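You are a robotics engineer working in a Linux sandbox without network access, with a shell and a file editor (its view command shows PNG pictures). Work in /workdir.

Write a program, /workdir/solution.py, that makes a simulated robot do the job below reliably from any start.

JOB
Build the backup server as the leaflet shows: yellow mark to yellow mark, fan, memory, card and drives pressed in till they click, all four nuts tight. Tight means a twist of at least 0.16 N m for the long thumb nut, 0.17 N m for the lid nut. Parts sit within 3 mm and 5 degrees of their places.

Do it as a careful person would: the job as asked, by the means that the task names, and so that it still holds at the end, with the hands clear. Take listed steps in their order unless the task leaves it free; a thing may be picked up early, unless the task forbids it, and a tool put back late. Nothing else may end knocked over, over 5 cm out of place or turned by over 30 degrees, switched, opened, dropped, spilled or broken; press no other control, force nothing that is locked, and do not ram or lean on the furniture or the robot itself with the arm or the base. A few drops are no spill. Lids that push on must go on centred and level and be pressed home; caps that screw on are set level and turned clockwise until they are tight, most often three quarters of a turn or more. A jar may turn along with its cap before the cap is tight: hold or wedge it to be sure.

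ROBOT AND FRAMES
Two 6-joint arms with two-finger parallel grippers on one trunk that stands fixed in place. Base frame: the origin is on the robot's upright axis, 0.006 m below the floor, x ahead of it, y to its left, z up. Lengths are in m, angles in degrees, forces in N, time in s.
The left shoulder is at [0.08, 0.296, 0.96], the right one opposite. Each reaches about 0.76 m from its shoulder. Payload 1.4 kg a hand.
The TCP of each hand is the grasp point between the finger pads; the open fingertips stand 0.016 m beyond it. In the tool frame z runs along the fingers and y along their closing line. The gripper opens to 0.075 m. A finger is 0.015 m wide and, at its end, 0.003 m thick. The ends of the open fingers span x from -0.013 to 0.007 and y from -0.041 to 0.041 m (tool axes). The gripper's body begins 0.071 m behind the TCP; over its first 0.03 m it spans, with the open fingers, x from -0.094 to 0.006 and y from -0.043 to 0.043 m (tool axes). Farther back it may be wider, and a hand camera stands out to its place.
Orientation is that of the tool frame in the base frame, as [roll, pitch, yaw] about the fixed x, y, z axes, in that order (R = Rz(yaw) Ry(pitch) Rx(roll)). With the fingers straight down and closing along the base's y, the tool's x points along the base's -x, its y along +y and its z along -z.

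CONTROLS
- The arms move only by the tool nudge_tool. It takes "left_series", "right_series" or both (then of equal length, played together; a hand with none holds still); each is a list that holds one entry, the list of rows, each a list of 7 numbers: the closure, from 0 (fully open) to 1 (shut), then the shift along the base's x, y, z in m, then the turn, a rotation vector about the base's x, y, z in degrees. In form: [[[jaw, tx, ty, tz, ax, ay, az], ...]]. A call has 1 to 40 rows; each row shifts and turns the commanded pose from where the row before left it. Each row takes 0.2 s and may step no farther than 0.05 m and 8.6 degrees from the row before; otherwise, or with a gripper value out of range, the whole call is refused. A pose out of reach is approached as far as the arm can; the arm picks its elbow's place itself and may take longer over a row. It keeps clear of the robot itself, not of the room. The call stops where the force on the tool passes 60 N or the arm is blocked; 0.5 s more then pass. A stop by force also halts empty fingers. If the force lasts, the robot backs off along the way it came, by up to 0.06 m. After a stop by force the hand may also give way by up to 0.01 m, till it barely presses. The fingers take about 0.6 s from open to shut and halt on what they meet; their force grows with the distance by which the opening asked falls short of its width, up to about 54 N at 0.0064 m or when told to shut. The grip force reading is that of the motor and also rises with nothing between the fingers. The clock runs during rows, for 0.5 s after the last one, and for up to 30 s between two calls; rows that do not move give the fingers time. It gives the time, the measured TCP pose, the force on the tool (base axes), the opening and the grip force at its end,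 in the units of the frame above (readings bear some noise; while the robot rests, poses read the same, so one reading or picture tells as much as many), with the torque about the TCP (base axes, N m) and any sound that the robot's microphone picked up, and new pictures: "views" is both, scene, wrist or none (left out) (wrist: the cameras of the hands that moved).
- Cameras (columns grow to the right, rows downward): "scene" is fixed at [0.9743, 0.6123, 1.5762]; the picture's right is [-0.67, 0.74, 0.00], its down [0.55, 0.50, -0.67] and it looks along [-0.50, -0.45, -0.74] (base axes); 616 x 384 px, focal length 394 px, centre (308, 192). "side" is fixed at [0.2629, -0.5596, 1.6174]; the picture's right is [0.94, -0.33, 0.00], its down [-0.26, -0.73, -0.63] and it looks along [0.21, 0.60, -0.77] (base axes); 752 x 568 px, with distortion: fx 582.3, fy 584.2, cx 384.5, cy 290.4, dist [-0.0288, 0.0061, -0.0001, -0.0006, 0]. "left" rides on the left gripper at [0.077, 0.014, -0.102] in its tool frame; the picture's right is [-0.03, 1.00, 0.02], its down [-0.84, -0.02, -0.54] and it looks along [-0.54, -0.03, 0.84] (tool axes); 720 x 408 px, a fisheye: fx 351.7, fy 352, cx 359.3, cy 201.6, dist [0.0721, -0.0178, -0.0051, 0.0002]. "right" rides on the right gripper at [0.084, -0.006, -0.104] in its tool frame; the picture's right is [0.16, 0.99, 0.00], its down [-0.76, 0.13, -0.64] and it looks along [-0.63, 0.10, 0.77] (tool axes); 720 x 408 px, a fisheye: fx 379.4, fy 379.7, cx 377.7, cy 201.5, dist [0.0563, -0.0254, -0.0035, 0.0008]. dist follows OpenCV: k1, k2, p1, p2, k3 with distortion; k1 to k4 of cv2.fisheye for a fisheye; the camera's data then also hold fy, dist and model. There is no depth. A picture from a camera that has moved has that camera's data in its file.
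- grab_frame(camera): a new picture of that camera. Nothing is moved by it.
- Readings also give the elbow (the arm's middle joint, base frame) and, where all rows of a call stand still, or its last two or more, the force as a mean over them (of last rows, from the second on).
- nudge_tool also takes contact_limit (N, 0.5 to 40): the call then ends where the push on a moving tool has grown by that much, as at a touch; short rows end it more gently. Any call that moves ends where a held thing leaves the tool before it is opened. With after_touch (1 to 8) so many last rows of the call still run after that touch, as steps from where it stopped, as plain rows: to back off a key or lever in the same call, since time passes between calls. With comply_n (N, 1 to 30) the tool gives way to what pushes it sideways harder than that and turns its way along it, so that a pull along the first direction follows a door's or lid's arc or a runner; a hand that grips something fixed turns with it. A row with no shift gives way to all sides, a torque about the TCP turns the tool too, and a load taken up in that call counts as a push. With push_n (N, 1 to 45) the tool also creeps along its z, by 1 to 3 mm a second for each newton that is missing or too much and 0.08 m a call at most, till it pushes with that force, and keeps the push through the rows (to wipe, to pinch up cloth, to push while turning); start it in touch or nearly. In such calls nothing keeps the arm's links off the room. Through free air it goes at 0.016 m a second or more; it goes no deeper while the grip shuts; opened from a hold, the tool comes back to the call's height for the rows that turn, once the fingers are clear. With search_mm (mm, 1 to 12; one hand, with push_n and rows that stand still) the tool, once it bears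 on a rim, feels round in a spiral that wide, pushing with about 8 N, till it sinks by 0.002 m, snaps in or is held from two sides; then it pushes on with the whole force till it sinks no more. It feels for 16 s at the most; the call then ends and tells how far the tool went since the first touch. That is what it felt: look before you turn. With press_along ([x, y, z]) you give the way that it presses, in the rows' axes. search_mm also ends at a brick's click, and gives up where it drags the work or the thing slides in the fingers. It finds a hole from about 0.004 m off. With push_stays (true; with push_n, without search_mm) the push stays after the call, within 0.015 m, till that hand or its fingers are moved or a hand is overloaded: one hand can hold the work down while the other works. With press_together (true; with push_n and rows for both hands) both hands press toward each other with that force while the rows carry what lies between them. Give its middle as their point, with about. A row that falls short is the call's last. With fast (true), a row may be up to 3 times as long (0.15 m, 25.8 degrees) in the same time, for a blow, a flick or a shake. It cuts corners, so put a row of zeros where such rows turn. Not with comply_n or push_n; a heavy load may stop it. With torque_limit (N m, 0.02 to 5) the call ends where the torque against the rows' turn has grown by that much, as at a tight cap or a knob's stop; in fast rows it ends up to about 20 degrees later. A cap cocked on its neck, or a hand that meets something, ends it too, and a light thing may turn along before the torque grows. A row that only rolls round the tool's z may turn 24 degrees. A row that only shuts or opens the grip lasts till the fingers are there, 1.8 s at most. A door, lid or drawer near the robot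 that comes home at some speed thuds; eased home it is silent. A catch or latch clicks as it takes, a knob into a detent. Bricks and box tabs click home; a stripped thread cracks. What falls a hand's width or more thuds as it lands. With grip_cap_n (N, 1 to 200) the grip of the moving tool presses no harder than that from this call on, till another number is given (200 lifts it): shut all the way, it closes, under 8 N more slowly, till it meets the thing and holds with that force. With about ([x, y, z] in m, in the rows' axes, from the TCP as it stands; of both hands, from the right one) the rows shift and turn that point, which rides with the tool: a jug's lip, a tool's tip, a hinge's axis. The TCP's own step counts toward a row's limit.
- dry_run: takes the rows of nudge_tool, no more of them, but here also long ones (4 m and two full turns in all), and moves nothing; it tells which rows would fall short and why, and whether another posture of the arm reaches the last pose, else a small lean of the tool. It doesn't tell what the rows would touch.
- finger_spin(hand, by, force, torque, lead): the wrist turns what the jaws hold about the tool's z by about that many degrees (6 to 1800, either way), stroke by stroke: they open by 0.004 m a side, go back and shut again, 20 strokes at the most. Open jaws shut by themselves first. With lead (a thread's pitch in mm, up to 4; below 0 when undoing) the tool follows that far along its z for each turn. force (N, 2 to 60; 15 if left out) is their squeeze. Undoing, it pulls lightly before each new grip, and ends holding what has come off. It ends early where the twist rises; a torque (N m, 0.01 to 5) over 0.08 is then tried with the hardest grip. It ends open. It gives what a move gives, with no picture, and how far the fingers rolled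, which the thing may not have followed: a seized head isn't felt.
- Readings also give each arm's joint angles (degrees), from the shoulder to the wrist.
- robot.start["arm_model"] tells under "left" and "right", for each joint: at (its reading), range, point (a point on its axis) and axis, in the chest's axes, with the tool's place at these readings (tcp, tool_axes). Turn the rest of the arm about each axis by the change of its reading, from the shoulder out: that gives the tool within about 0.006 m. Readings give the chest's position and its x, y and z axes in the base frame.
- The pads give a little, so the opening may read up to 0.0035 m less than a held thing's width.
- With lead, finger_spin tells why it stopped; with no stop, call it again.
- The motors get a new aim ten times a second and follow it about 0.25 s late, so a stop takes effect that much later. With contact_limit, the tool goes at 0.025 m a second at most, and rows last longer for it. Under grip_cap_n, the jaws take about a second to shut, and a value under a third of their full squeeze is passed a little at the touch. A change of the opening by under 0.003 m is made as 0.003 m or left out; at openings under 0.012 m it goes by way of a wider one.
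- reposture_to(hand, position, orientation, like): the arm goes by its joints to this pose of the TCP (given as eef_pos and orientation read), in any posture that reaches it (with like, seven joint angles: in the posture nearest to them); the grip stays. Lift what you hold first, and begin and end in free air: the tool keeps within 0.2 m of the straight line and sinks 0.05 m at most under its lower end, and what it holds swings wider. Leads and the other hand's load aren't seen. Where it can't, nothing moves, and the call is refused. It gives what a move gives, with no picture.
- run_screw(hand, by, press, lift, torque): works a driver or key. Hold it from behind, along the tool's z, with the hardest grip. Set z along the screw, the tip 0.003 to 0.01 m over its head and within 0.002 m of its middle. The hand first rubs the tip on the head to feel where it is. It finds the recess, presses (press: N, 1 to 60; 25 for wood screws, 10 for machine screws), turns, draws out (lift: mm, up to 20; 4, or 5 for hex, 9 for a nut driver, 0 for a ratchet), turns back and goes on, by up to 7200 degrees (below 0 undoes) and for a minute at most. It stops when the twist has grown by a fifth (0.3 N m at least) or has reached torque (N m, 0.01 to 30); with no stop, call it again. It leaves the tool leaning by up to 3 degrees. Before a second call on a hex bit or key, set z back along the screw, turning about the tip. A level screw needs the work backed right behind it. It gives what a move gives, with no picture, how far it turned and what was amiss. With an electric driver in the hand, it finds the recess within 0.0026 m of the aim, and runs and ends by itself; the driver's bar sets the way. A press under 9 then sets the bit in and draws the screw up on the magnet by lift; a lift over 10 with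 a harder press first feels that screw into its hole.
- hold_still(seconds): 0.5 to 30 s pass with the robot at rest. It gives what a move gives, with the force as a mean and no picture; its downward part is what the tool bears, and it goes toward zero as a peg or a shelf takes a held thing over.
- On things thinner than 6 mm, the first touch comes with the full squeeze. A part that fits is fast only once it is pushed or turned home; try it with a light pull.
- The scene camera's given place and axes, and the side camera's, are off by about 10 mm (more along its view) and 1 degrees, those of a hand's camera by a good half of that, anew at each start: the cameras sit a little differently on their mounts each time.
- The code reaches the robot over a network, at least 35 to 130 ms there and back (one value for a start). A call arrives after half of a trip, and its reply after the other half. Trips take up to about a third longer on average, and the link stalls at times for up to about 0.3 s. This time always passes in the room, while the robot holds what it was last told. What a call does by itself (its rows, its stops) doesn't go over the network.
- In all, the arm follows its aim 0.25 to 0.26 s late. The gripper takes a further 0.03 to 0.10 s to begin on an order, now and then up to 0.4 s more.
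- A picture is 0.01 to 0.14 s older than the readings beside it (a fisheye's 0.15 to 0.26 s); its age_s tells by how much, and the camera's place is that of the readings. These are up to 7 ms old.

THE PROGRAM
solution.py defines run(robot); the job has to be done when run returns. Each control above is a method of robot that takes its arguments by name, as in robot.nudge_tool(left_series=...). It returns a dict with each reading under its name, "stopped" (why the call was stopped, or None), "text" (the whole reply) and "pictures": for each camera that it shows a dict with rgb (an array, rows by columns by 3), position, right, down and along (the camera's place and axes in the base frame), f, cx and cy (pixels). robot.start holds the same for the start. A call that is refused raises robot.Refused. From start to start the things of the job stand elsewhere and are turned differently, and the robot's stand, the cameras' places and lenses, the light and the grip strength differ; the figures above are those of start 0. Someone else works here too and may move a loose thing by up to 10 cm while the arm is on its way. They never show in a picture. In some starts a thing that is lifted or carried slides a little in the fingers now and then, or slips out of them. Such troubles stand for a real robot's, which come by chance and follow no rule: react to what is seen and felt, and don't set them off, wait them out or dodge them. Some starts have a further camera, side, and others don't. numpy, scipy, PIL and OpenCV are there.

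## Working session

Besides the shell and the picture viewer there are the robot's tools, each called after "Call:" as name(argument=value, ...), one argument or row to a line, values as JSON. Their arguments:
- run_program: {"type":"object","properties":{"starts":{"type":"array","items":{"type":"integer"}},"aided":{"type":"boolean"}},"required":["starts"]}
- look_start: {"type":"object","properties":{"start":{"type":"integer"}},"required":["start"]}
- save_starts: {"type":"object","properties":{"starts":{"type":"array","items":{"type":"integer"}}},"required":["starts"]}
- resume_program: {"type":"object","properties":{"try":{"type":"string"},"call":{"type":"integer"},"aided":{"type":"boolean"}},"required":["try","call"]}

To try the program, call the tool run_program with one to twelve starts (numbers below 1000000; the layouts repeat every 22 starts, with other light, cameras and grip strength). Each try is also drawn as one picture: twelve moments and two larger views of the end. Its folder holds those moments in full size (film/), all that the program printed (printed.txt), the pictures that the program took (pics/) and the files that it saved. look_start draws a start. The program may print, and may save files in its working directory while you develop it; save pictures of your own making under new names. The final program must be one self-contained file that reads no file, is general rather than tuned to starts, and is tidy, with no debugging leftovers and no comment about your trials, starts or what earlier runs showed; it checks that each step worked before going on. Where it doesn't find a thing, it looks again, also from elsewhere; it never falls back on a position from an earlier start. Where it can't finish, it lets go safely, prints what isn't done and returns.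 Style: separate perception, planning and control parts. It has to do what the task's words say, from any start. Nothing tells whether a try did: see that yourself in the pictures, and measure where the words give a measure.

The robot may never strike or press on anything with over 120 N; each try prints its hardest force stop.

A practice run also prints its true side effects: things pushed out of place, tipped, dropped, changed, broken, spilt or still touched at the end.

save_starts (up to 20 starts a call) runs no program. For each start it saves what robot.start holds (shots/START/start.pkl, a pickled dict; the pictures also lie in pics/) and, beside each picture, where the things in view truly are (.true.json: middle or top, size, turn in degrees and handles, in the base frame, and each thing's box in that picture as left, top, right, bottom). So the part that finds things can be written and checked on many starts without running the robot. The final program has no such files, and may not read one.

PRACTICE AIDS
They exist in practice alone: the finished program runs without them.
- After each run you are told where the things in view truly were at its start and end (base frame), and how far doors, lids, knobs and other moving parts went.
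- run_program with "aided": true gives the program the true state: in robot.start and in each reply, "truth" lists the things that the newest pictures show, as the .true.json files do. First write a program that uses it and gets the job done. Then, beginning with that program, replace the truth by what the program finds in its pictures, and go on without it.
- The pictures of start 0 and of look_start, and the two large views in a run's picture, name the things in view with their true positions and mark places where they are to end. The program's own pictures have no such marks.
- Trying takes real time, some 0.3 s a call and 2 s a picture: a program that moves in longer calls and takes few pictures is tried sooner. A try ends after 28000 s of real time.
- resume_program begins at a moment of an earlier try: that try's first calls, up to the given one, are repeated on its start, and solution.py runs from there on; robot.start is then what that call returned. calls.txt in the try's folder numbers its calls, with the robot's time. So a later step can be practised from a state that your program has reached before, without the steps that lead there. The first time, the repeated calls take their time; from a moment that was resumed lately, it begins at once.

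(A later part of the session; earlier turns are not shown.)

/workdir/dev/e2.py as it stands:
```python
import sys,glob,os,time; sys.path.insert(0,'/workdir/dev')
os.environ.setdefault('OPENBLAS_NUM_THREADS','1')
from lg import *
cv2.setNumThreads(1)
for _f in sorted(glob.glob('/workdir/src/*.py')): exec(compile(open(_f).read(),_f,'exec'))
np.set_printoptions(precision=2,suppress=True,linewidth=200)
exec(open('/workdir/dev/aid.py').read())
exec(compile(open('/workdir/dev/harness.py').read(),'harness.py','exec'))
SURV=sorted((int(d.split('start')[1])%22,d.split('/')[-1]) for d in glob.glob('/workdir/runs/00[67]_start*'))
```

Call:
run_program(
  starts=[88,89,91,94,97,98,99,100,104,105],
  aided=true,
)

```text
start 88: the program ran to its end; ended at 2316 s after 1333 calls; force stops 0; side effects: none; picture: runs/018_start88/film.png
truly, at the start (base frame, m): server frame middle [0.534, 0.158, 0.797], turned -67.0 degrees; processor middle [0.404, -0.091, 0.763], turned -8.0 degrees; heat sink middle [0.432, -0.204, 0.765], turned -83.0 degrees; server lid middle [0.501, 0.441, 0.768], turned -170.0 degrees; long thumb nut middle [0.526, -0.197, 0.773], turned -53.0 degrees; long thumb nut middle [0.575, -0.182, 0.761], turned 48.0 degrees; processor fan middle [0.513, -0.304, 0.753], turned -70.0 degrees; memory module middle [0.474, -0.111, 0.768], turned -74.0 degrees; memory module middle [0.51, -0.101, 0.768], turned -74.0 degrees; network card middle [0.546, -0.089, 0.779], turned -164.0 degrees; backup drive middle [0.584, -0.08, 0.786], turned 16.0 degrees; backup drive middle [0.621, -0.069, 0.786], turned 16.0 degrees; lid nut middle [0.32, 0.5, 0.762], turned 78.0 degrees; lid nut middle [0.393, 0.066, 0.754], turned -33.0 degrees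; lid board middle [0.482, 0.43, 0.75], turned -81.0 degrees; server parts board middle [0.52, -0.132, 0.759], turned -74.0 degrees
truly, at the end (base frame, m): server frame middle [0.398, 0.13, 0.797], turned 158.0 degrees; processor middle [0.415, 0.122, 0.764], turned 158.0 degrees; heat sink middle [0.414, 0.122, 0.778], turned 157.0 degrees; server lid middle [0.398, 0.13, 0.849], turned 158.0 degrees; long thumb nut middle [0.377, 0.138, 0.789], turned 162.0 degrees; long thumb nut middle [0.453, 0.107, 0.789], turned 155.0 degrees; processor fan middle [0.414, 0.123, 0.793], turned 157.0 degrees; memory module middle [0.394, 0.071, 0.774], turned 158.0 degrees; memory module middle [0.436, 0.174, 0.774], turned 157.0 degrees; network card middle [0.49, 0.092, 0.784], turned 158.0 degrees; backup drive middle [0.336, 0.155, 0.789], turned -22.0 degrees; backup drive middle [0.31, 0.165, 0.789], turned -22.0 degrees; lid nut middle [0.264, 0.096, 0.845], turned 122.0 degrees; lid nut middle [0.531, 0.163, 0.845], turned -163.0 degrees; lid board middle [0.482, 0.43, 0.75], turned -81.0 degrees
truly, parts that move: door lever turns from 0 (shut) to 40 (open) degrees: -0 at the start, -0 to -0 on the way, -0 at the end
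Not done: network card.

start 89: the program ran to its end; ended at 2584 s after 1357 calls; force stops 0; side effects: sv net on the floor; sv frame hangs over the edge; picture: runs/018_start89/film.png
truly, at the start (base frame, m): server frame middle [0.588, -0.006, 0.797], turned -92.0 degrees; processor middle [0.389, -0.2, 0.762], turned 1.0 degrees; heat sink middle [0.347, -0.371, 0.764], turned 48.0 degrees; server lid middle [0.602, 0.328, 0.767], turned 7.0 degrees; long thumb nut middle [0.436, -0.343, 0.76], turned 90.0 degrees; long thumb nut middle [0.502, -0.36, 0.772], turned 170.0 degrees; processor fan middle [0.557, -0.444, 0.751], turned -6.0 degrees; memory module middle [0.447, -0.251, 0.768], turned -92.0 degrees; memory module middle [0.486, -0.252, 0.768], turned -92.0 degrees; network card middle [0.526, -0.253, 0.779], turned 178.0 degrees; backup drive middle [0.566, -0.255, 0.786], turned -2.0 degrees; backup drive middle [0.607, -0.257, 0.786], turned -2.0 degrees; lid nut middle [0.444, 0.083, 0.752], turned 144.0 degrees; lid nut middle [0.407, 0.41, 0.752], turned 84.0 degrees; server parts board middle [0.486, -0.286, 0.758], turned -92.0 degrees; lid board middle [0.552, 0.277, 0.748], turned -91.0 degrees
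truly, at the end (base frame, m): server frame middle [0.313, 0.192, 0.797], turned 140.0 degrees; processor middle [0.332, 0.179, 0.765], turned 140.0 degrees; heat sink middle [0.329, 0.18, 0.779], turned -40.0 degrees; server lid middle [0.504, -0.038, 0.759], turned 0.0 degrees; long thumb nut middle [0.427, -0.36, 0.76], turned 94.0 degrees; long thumb nut middle [0.296, 0.207, 0.787], turned 60.0 degrees; processor fan middle [0.521, -0.369, 0.759], turned -16.0 degrees; memory module middle [0.339, -0.337, 0.755], turned 75.0 degrees; memory module middle [0.388, -0.403, 0.755], turned 89.0 degrees; network card middle [0.117, 0.223, 0.034], turned -120.0 degrees; backup drive middle [0.261, 0.237, 0.784], turned 140.0 degrees; backup drive middle [0.239, 0.256, 0.781], turned 140.0 degrees; lid nut middle [0.367, 0.348, 0.754], turned -155.0 degrees; lid nut middle [0.399, 0.41, 0.754], turned 43.0 degrees; server parts board middle [0.472, -0.3, 0.758], turned -89.0 degrees; lid board middle [0.551, 0.248, 0.748], turned -92.0 degrees
truly, parts that move: door lever turns from 0 (shut) to 40 (open) degrees: -0 at the start, -0 to -0 on the way, -0 at the end
Not done: long thumb nut, long thumb nut, processor fan, memory module, memory module, network card, server lid, lid nut, lid nut.

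start 91: the program ran to its end; ended at 1841 s after 1145 calls; force stops 0; side effects: none; picture: runs/018_start91/film.png
truly, at the start (base frame, m): server frame middle [0.543, 0.057, 0.794], turned -68.0 degrees; processor middle [0.402, -0.137, 0.759], turned -172.0 degrees; heat sink middle [0.375, -0.3, 0.761], turned 79.0 degrees; server lid middle [0.527, 0.359, 0.764], turned -171.0 degrees; long thumb nut middle [0.445, -0.3, 0.769], turned 126.0 degrees; long thumb nut middle [0.538, -0.285, 0.757], turned -115.0 degrees; processor fan middle [0.654, -0.374, 0.749], turned -71.0 degrees; memory module middle [0.464, -0.185, 0.765], turned -91.0 degrees; memory module middle [0.502, -0.185, 0.765], turned -91.0 degrees; network card middle [0.54, -0.185, 0.775], turned 179.0 degrees; backup drive middle [0.58, -0.187, 0.782], turned -1.0 degrees; backup drive middle [0.619, -0.187, 0.782], turned -1.0 degrees; lid nut middle [0.305, 0.348, 0.75], turned -91.0 degrees; lid nut middle [0.32, 0.152, 0.75], turned 14.0 degrees; lid board middle [0.502, 0.346, 0.746], turned -84.0 degrees; server parts board middle [0.502, -0.218, 0.755], turned -91.0 degrees
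truly, at the end (base frame, m): server frame middle [0.385, 0.03, 0.794], turned -85.0 degrees; processor middle [0.383, 0.049, 0.761], turned -85.0 degrees; heat sink middle [0.384, 0.048, 0.775], turned 96.0 degrees; server lid middle [0.385, 0.03, 0.846], turned 95.0 degrees; long thumb nut middle [0.387, 0.008, 0.786], turned -43.0 degrees; long thumb nut middle [0.379, 0.09, 0.787], turned -26.0 degrees; processor fan middle [0.384, 0.048, 0.79], turned 6.0 degrees; memory module middle [0.439, 0.054, 0.771], turned -85.0 degrees; memory module middle [0.327, 0.044, 0.771], turned -85.0 degrees; network card middle [0.376, 0.126, 0.781], turned -84.0 degrees; backup drive middle [0.391, -0.037, 0.786], turned -85.0 degrees; backup drive middle [0.394, -0.065, 0.786], turned 96.0 degrees; lid nut middle [0.292, 0.135, 0.843], turned -56.0 degrees; lid nut middle [0.478, -0.074, 0.843], turned -113.0 degrees; lid board middle [0.502, 0.346, 0.746], turned -84.0 degrees; server parts board middle [0.499, -0.212, 0.755], turned -91.0 degrees
truly, parts that move: door lever turns from 0 (shut) to 40 (open) degrees: -0 at the start, -0 to -0 on the way, -0 at the end
The server is built.

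start 94: the program ran to its end; ended at 2007 s after 1113 calls; force stops 0; side effects: none; picture: runs/018_start94/film.png
truly, at the start (base frame, m): server frame middle [0.431, 0.157, 0.79], turned -9.0 degrees; processor middle [0.361, -0.078, 0.754], turned -8.0 degrees; heat sink middle [0.272, -0.198, 0.754], turned -60.0 degrees; server lid middle [0.521, 0.471, 0.76], turned -176.0 degrees; long thumb nut middle [0.395, -0.26, 0.765], turned 125.0 degrees; long thumb nut middle [0.446, -0.247, 0.752], turned 5.0 degrees; processor fan middle [0.644, -0.195, 0.744], turned -125.0 degrees; memory module middle [0.415, -0.129, 0.76], turned -100.0 degrees; memory module middle [0.454, -0.135, 0.76], turned -100.0 degrees; network card middle [0.501, -0.14, 0.771], turned 175.0 degrees; backup drive middle [0.534, -0.15, 0.778], turned -10.0 degrees; backup drive middle [0.574, -0.157, 0.778], turned -10.0 degrees; lid nut middle [0.368, 0.499, 0.753], turned 29.0 degrees; lid nut middle [0.306, 0.39, 0.745], turned -35.0 degrees; lid board middle [0.506, 0.417, 0.741], turned -87.0 degrees; server parts board middle [0.449, -0.169, 0.75], turned -100.0 degrees
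truly, at the end (base frame, m): server frame middle [0.392, 0.077, 0.79], turned -3.0 degrees; heat sink middle [0.373, 0.078, 0.77], turned 176.0 degrees; server lid middle [0.392, 0.077, 0.845], turned 177.0 degrees; long thumb nut middle [0.415, 0.076, 0.782], turned 61.0 degrees; long thumb nut middle [0.329, 0.081, 0.783], turned 52.0 degrees; processor fan middle [0.373, 0.078, 0.786], turned -4.0 degrees; memory module middle [0.375, 0.137, 0.766], turned -3.0 degrees; memory module middle [0.369, 0.02, 0.766], turned -3.0 degrees; network card middle [0.292, 0.083, 0.777], turned -3.0 degrees; backup drive middle [0.462, 0.073, 0.782], turned -3.0 degrees; backup drive middle [0.491, 0.072, 0.782], turned -3.0 degrees; lid nut middle [0.513, 0.156, 0.841], turned -85.0 degrees; lid nut middle [0.27, -0.002, 0.841], turned 101.0 degrees; lid board middle [0.506, 0.417, 0.741], turned -87.0 degrees; server parts board middle [0.44, -0.161, 0.75], turned -101.0 degrees
The server is built.

start 97: the program ran to its end; ended at 1853 s after 1089 calls; force stops 0; side effects: none; picture: runs/018_start97/film.png
truly, at the start (base frame, m): server frame middle [0.552, -0.025, 0.792], turned 95.0 degrees; processor middle [0.395, -0.219, 0.758], turned 26.0 degrees; heat sink middle [0.407, -0.396, 0.76], turned 74.0 degrees; server lid middle [0.53, 0.28, 0.763], turned -7.0 degrees; long thumb nut middle [0.481, -0.358, 0.768], turned -72.0 degrees; long thumb nut middle [0.515, -0.378, 0.768], turned -165.0 degrees; processor fan middle [0.587, -0.453, 0.748], turned 73.0 degrees; memory module middle [0.462, -0.258, 0.764], turned -83.0 degrees; memory module middle [0.499, -0.253, 0.764], turned -83.0 degrees; network card middle [0.536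, -0.248, 0.774], turned -173.0 degrees; backup drive middle [0.575, -0.244, 0.781], turned 7.0 degrees; backup drive middle [0.614, -0.239, 0.781], turned 7.0 degrees; lid nut middle [0.458, 0.119, 0.749], turned -180.0 degrees; lid nut middle [0.411, 0.131, 0.749], turned -82.0 degrees; server parts board middle [0.504, -0.285, 0.754], turned -83.0 degrees; lid board middle [0.517, 0.28, 0.745], turned -96.0 degrees
truly, at the end (base frame, m): server frame middle [0.391, -0.035, 0.792], turned 94.0 degrees; processor middle [0.392, -0.054, 0.76], turned 94.0 degrees; heat sink middle [0.391, -0.053, 0.773], turned 94.0 degrees; server lid middle [0.391, -0.035, 0.844], turned -86.0 degrees; long thumb nut middle [0.389, -0.013, 0.785], turned 127.0 degrees; long thumb nut middle [0.395, -0.095, 0.785], turned 9.0 degrees; processor fan middle [0.391, -0.053, 0.788], turned -175.0 degrees; memory module middle [0.336, -0.058, 0.77], turned 94.0 degrees; memory module middle [0.447, -0.05, 0.77], turned 94.0 degrees; network card middle [0.398, -0.131, 0.78], turned 94.0 degrees; backup drive middle [0.386, 0.031, 0.785], turned 94.0 degrees; backup drive middle [0.383, 0.059, 0.785], turned 95.0 degrees; lid nut middle [0.301, 0.069, 0.841], turned -113.0 degrees; lid nut middle [0.48, -0.14, 0.841], turned 103.0 degrees; server parts board middle [0.507, -0.278, 0.754], turned -84.0 degrees; lid board middle [0.517, 0.28, 0.745], turned -96.0 degrees
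truly, parts that move: door lever turns from 0 (shut) to 40 (open) degrees: -0 at the start, -0 to -0 on the way, -0 at the end
The server is built.

start 98: the program ran to its end; ended at 2548 s after 1477 calls; force stops 0; side effects: none; picture: runs/018_start98/film.png
truly, at the start (base frame, m): server frame middle [0.525, 0.059, 0.805], turned 24.0 degrees; processor middle [0.427, -0.144, 0.768], turned -6.0 degrees; heat sink middle [0.4, -0.249, 0.77], turned 50.0 degrees; server lid middle [0.561, 0.344, 0.772], turned -178.0 degrees; long thumb nut middle [0.525, -0.31, 0.766], turned 84.0 degrees; long thumb nut middle [0.565, -0.297, 0.766], turned 85.0 degrees; processor fan middle [0.608, -0.374, 0.757], turned -2.0 degrees; memory module middle [0.493, -0.187, 0.774], turned -91.0 degrees; memory module middle [0.534, -0.188, 0.774], turned -91.0 degrees; network card middle [0.575, -0.187, 0.786], turned 179.0 degrees; backup drive middle [0.619, -0.189, 0.793], turned -1.0 degrees; backup drive middle [0.661, -0.19, 0.793], turned -1.0 degrees; lid nut middle [0.336, 0.146, 0.758], turned 72.0 degrees; lid nut middle [0.393, 0.371, 0.766], turned 21.0 degrees; lid board middle [0.537, 0.344, 0.753], turned -88.0 degrees; server parts board middle [0.535, -0.223, 0.764], turned -91.0 degrees
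truly, at the end (base frame, m): server frame middle [0.493, 0.067, 0.805], turned 40.0 degrees; processor middle [0.477, 0.054, 0.77], turned 40.0 degrees; heat sink middle [0.478, 0.054, 0.785], turned 40.0 degrees; server lid middle [0.494, 0.067, 0.862], turned -140.0 degrees; long thumb nut middle [0.511, 0.083, 0.797], turned -96.0 degrees; long thumb nut middle [0.443, 0.025, 0.798], turned 162.0 degrees; processor fan middle [0.478, 0.054, 0.801], turned -140.0 degrees; memory module middle [0.438, 0.1, 0.781], turned 41.0 degrees; memory module middle [0.517, 0.007, 0.781], turned 40.0 degrees; network card middle [0.413, -0.001, 0.792], turned 40.0 degrees; backup drive middle [0.549, 0.115, 0.797], turned 40.0 degrees; backup drive middle [0.572, 0.134, 0.797], turned 41.0 degrees; lid nut middle [0.458, -0.08, 0.859], turned -165.0 degrees; lid nut middle [0.528, 0.214, 0.859], turned 47.0 degrees; lid board middle [0.538, 0.351, 0.753], turned -89.0 degrees; door lever middle [0.11, 0.811, 1.03], turned to -0.0 degrees (shut 0.0, open 40.0)
truly, parts that move: door lever turns from 0 (shut) to 40 (open) degrees: -0 at the start, -0 to -0 on the way, -0 at the end
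The server is built.

start 99: the program ran to its end; ended at 1772 s after 1017 calls; force stops 0; side effects: none; picture: runs/018_start99/film.png
truly, at the start (base frame, m): server frame middle [0.539, -0.005, 0.801], turned -84.0 degrees; processor middle [0.417, -0.193, 0.766], turned -7.0 degrees; heat sink middle [0.557, -0.435, 0.76], turned 180.0 degrees; server lid middle [0.559, 0.246, 0.771], turned -173.0 degrees; long thumb nut middle [0.458, -0.366, 0.776], turned -62.0 degrees; long thumb nut middle [0.542, -0.348, 0.776], turned -150.0 degrees; processor fan middle [0.41, -0.434, 0.756], turned -93.0 degrees; memory module middle [0.477, -0.238, 0.772], turned -93.0 degrees; memory module middle [0.515, -0.24, 0.772], turned -93.0 degrees; network card middle [0.553, -0.241, 0.782], turned 177.0 degrees; backup drive middle [0.593, -0.245, 0.789], turned -3.0 degrees; backup drive middle [0.633, -0.247, 0.789], turned -3.0 degrees; lid nut middle [0.357, 0.135, 0.757], turned 153.0 degrees; lid nut middle [0.365, 0.268, 0.757], turned -61.0 degrees; lid board middle [0.546, 0.259, 0.752], turned -82.0 degrees; server parts board middle [0.514, -0.273, 0.762], turned -93.0 degrees
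truly, at the end (base frame, m): server frame middle [0.396, -0.023, 0.801], turned -90.0 degrees; processor middle [0.396, -0.003, 0.768], turned -90.0 degrees; heat sink middle [0.397, -0.005, 0.781], turned -90.0 degrees; server lid middle [0.396, -0.023, 0.854], turned 90.0 degrees; long thumb nut middle [0.396, -0.046, 0.793], turned -11.0 degrees; long thumb nut middle [0.396, 0.038, 0.794], turned 159.0 degrees; processor fan middle [0.397, -0.005, 0.797], turned 90.0 degrees; memory module middle [0.453, -0.004, 0.778], turned -90.0 degrees; memory module middle [0.339, -0.004, 0.778], turned -90.0 degrees; network card middle [0.396, 0.075, 0.788], turned -90.0 degrees; backup drive middle [0.396, -0.091, 0.793], turned -89.0 degrees; backup drive middle [0.396, -0.119, 0.793], turned 90.0 degrees; lid nut middle [0.48, -0.136, 0.851], turned -129.0 degrees; lid nut middle [0.312, 0.091, 0.851], turned 26.0 degrees; server parts board middle [0.509, -0.268, 0.762], turned -93.0 degrees; door lever middle [0.109, 0.776, 1.029], turned to -0.0 degrees (shut 0.0, open 40.0)
truly, parts that move: door lever turns from 0 (shut) to 40 (open) degrees: -0 at the start, -0 to -0 on the way, -0 at the end
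The server is built.

start 100: the program ran to its end; ended at 2031 s after 1201 calls; force stops 0; side effects: none; picture: runs/018_start100/film.png
truly, at the start (base frame, m): server frame middle [0.427, 0.16, 0.792], turned 169.0 degrees; processor middle [0.317, -0.071, 0.755], turned 160.0 degrees; heat sink middle [0.302, -0.233, 0.757], turned 69.0 degrees; server lid middle [0.482, 0.429, 0.76], turned 164.0 degrees; long thumb nut middle [0.404, -0.216, 0.766], turned -107.0 degrees; long thumb nut middle [0.479, -0.204, 0.766], turned -121.0 degrees; processor fan middle [0.406, -0.255, 0.752], turned 156.0 degrees; memory module middle [0.389, -0.108, 0.761], turned -80.0 degrees; memory module middle [0.429, -0.102, 0.761], turned -80.0 degrees; network card middle [0.469, -0.094, 0.772], turned -170.0 degrees; backup drive middle [0.511, -0.088, 0.78], turned 10.0 degrees; backup drive middle [0.553, -0.08, 0.78], turned 10.0 degrees; lid nut middle [0.304, 0.56, 0.747], turned 72.0 degrees; lid nut middle [0.264, 0.159, 0.745], turned 80.0 degrees; lid board middle [0.459, 0.436, 0.741], turned -106.0 degrees; server parts board middle [0.436, -0.136, 0.75], turned -80.0 degrees
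truly, at the end (base frame, m): server frame middle [0.405, 0.127, 0.792], turned 157.0 degrees; heat sink middle [0.422, 0.119, 0.771], turned -23.0 degrees; server lid middle [0.405, 0.126, 0.848], turned 157.0 degrees; long thumb nut middle [0.383, 0.137, 0.783], turned 165.0 degrees; long thumb nut middle [0.464, 0.101, 0.784], turned -97.0 degrees; processor fan middle [0.422, 0.119, 0.787], turned 157.0 degrees; memory module middle [0.4, 0.064, 0.767], turned 157.0 degrees; memory module middle [0.447, 0.174, 0.767], turned 156.0 degrees; network card middle [0.499, 0.086, 0.778], turned 157.0 degrees; backup drive middle [0.338, 0.156, 0.784], turned -23.0 degrees; backup drive middle [0.311, 0.168, 0.784], turned -23.0 degrees; lid nut middle [0.55, 0.16, 0.844], turned -126.0 degrees; lid nut middle [0.259, 0.094, 0.844], turned 88.0 degrees; lid board middle [0.459, 0.436, 0.741], turned -106.0 degrees; server parts board middle [0.429, -0.144, 0.75], turned -82.0 degrees
The server is built.

start 104: the program ran to its end; ended at 2478 s after 1274 calls; force stops 0; side effects: none; picture: runs/018_start104/film.png
truly, at the start (base frame, m): server frame middle [0.574, 0.027, 0.801], turned 9.0 degrees; processor middle [0.406, -0.177, 0.763], turned -169.0 degrees; heat sink middle [0.363, -0.113, 0.763], turned -98.0 degrees; server lid middle [0.602, 0.301, 0.768], turned -168.0 degrees; long thumb nut middle [0.443, -0.366, 0.774], turned -4.0 degrees; long thumb nut middle [0.542, -0.334, 0.774], turned 179.0 degrees; processor fan middle [0.363, -0.364, 0.76], turned 168.0 degrees; memory module middle [0.473, -0.229, 0.769], turned -94.0 degrees; memory module middle [0.512, -0.232, 0.769], turned -93.0 degrees; network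 card middle [0.545, -0.251, 0.762], turned -147.0 degrees; backup drive middle [0.598, -0.237, 0.789], turned -4.0 degrees; backup drive middle [0.641, -0.24, 0.789], turned -4.0 degrees; lid nut middle [0.394, 0.104, 0.753], turned -108.0 degrees; lid nut middle [0.369, 0.041, 0.753], turned 164.0 degrees; server parts board middle [0.511, -0.268, 0.759], turned -94.0 degrees; lid board middle [0.596, 0.303, 0.748], turned -85.0 degrees
truly, at the end (base frame, m): server frame middle [0.449, 0.019, 0.801], turned 85.0 degrees; processor middle [0.417, -0.034, 0.764], turned 165.0 degrees; heat sink middle [0.449, -0.001, 0.781], turned -95.0 degrees; server lid middle [0.449, 0.02, 0.859], turned 85.0 degrees; long thumb nut middle [0.426, -0.37, 0.774], turned -9.0 degrees; long thumb nut middle [0.527, -0.344, 0.774], turned 174.0 degrees; processor fan middle [0.346, -0.361, 0.76], turned 164.0 degrees; memory module middle [0.385, 0.004, 0.776], turned 85.0 degrees; memory module middle [0.53, -0.009, 0.759], turned 85.0 degrees; network card middle [0.439, -0.086, 0.787], turned 85.0 degrees; backup drive middle [0.455, 0.093, 0.793], turned -95.0 degrees; backup drive middle [0.458, 0.124, 0.793], turned -95.0 degrees; lid nut middle [0.379, -0.034, 0.856], turned 8.0 degrees; lid nut middle [0.369, 0.151, 0.856], turned -151.0 degrees; door lever middle [0.196, 0.805, 1.025], turned to -0.0 degrees (shut 0.0, open 40.0); server parts board middle [0.499, -0.275, 0.759], turned -98.0 degrees
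truly, parts that move: door lever turns from 0 (shut) to 40 (open) degrees: -0 at the start, -0 to -0 on the way, -0 at the end
Not done: processor, heat sink, long thumb nut, long thumb nut, processor fan, memory module, lid nut.

start 105: the program ran to its end; ended at 3000 s after 1766 calls; force stops 0; side effects: none; picture: runs/018_start105/film.png
truly, at the start (base frame, m): server frame middle [0.602, -0.07, 0.803], turned -86.0 degrees; processor middle [0.379, -0.307, 0.766], turned 21.0 degrees; heat sink middle [0.368, -0.392, 0.768], turned 139.0 degrees; server lid middle [0.58, 0.237, 0.771], turned -165.0 degrees; long thumb nut middle [0.483, -0.453, 0.764], turned 14.0 degrees; long thumb nut middle [0.535, -0.447, 0.764], turned 36.0 degrees; processor fan middle [0.681, -0.455, 0.759], turned -108.0 degrees; memory module middle [0.454, -0.35, 0.772], turned -86.0 degrees; memory module middle [0.494, -0.347, 0.772], turned -86.0 degrees; network card middle [0.533, -0.343, 0.783], turned -176.0 degrees; backup drive middle [0.576, -0.341, 0.791], turned 4.0 degrees; backup drive middle [0.619, -0.338, 0.791], turned 4.0 degrees; lid nut middle [0.402, 0.23, 0.764], turned -165.0 degrees; lid nut middle [0.368, -0.084, 0.756], turned -82.0 degrees; server parts board middle [0.496, -0.383, 0.761], turned -86.0 degrees; lid board middle [0.557, 0.219, 0.751], turned -74.0 degrees
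truly, at the end (base frame, m): server frame middle [0.451, -0.079, 0.803], turned -98.0 degrees; processor middle [0.454, -0.058, 0.768], turned -98.0 degrees; heat sink middle [0.454, -0.06, 0.782], turned -99.0 degrees; server lid middle [0.58, 0.237, 0.771], turned -165.0 degrees; long thumb nut middle [0.46, -0.014, 0.795], turned -35.0 degrees; long thumb nut middle [0.448, -0.103, 0.795], turned 66.0 degrees; processor fan middle [0.458, -0.066, 0.803], turned -43.0 degrees; memory module middle [0.515, -0.067, 0.778], turned -98.0 degrees; memory module middle [0.393, -0.05, 0.778], turned -98.0 degrees; network card middle [0.349, -0.393, 0.762], turned 132.0 degrees; backup drive middle [0.57, -0.337, 0.791], turned 2.0 degrees; backup drive middle [0.613, -0.335, 0.791], turned 2.0 degrees; lid nut middle [0.402, 0.23, 0.764], turned -165.0 degrees; lid nut middle [0.409, -0.467, 0.764], turned -146.0 degrees; server parts board middle [0.488, -0.374, 0.761], turned -88.0 degrees; lid board middle [0.557, 0.219, 0.751], turned -74.0 degrees
truly, parts that move: door lever turns from 0 (shut) to 40 (open) degrees: -0 at the start, -0 to -0 on the way, -0 at the end
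Not done: processor fan, network card, backup drive, backup drive, server lid, lid nut, lid nut.
```

```bash
cd /workdir; ls; wc -l src/*.py; cat solution.py; ls runs | tail -15; cat dev/x6.py
```

```text
bench
dev
old
pics
runs
shots
solution.py
src
src_016
src_017
start0
surv
tools
v
   240 src/a_geometry.py
   169 src/b_models.py
   213 src/c_view.py
   272 src/d_belief.py
   216 src/e_scene.py
   183 src/f_charts.py
   162 src/g_survey.py
   211 src/h_paths.py
   145 src/i_grasps.py
   207 src/j_itinerary.py
   179 src/k_frame.py
   148 src/l_rig.py
   191 src/m_hands.py
   200 src/o_fitting.py
    83 src/p_nuts.py
   268 src/z_job.py
  3087 total
import sys; sys.path.insert(0,'/workdir/dev')
from x6 import run
017_start73
017_start74
017_start81
017_start85
017_start87
018_start100
018_start104
018_start105
018_start88
018_start89
018_start91
018_start94
018_start97
018_start98
018_start99
import e2
exec(compile(open('/workdir/dev/logs.py').read(),'logs.py','exec'),e2.__dict__)
from e2 import *
def run(robot):
    try: e2.run(LogRobot(robot))
    except Exception: say(traceback.format_exc()); print(traceback.format_exc()[-300:])
def build(s):
    D.job=s; s.find(s.scene.things,2)
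    for stage in STAGES:
        s.persist(s.bring_frame,stage,tries=3)
        if stage in (SLOTS,BAYS): s.persist(s.bring_board,stage,tries=2)
        for n,seat in enumerate(stage+SLOTS*(stage is BAYS)):
            k=SEATS.index(seat)
            if D.t>2600 or (k in(2,3,4) and SEATS[1] not in s.done) or (k>10 and SEATS[10] not in s.done) or (n>=len(stage) and seat not in s.done): continue
            if not s.persist(s.install,seat,tries=4):
                with suppress(Setback): s.empty_hands()
                for a in s.scene.arms:
                    if a.load:
                        with suppress(Setback): s.hands.park(a)
                        a.load.parent=None; a.load=None; s.rig.open(a)
        s.persist(s.return_board,tries=2)
Job.build=build
```

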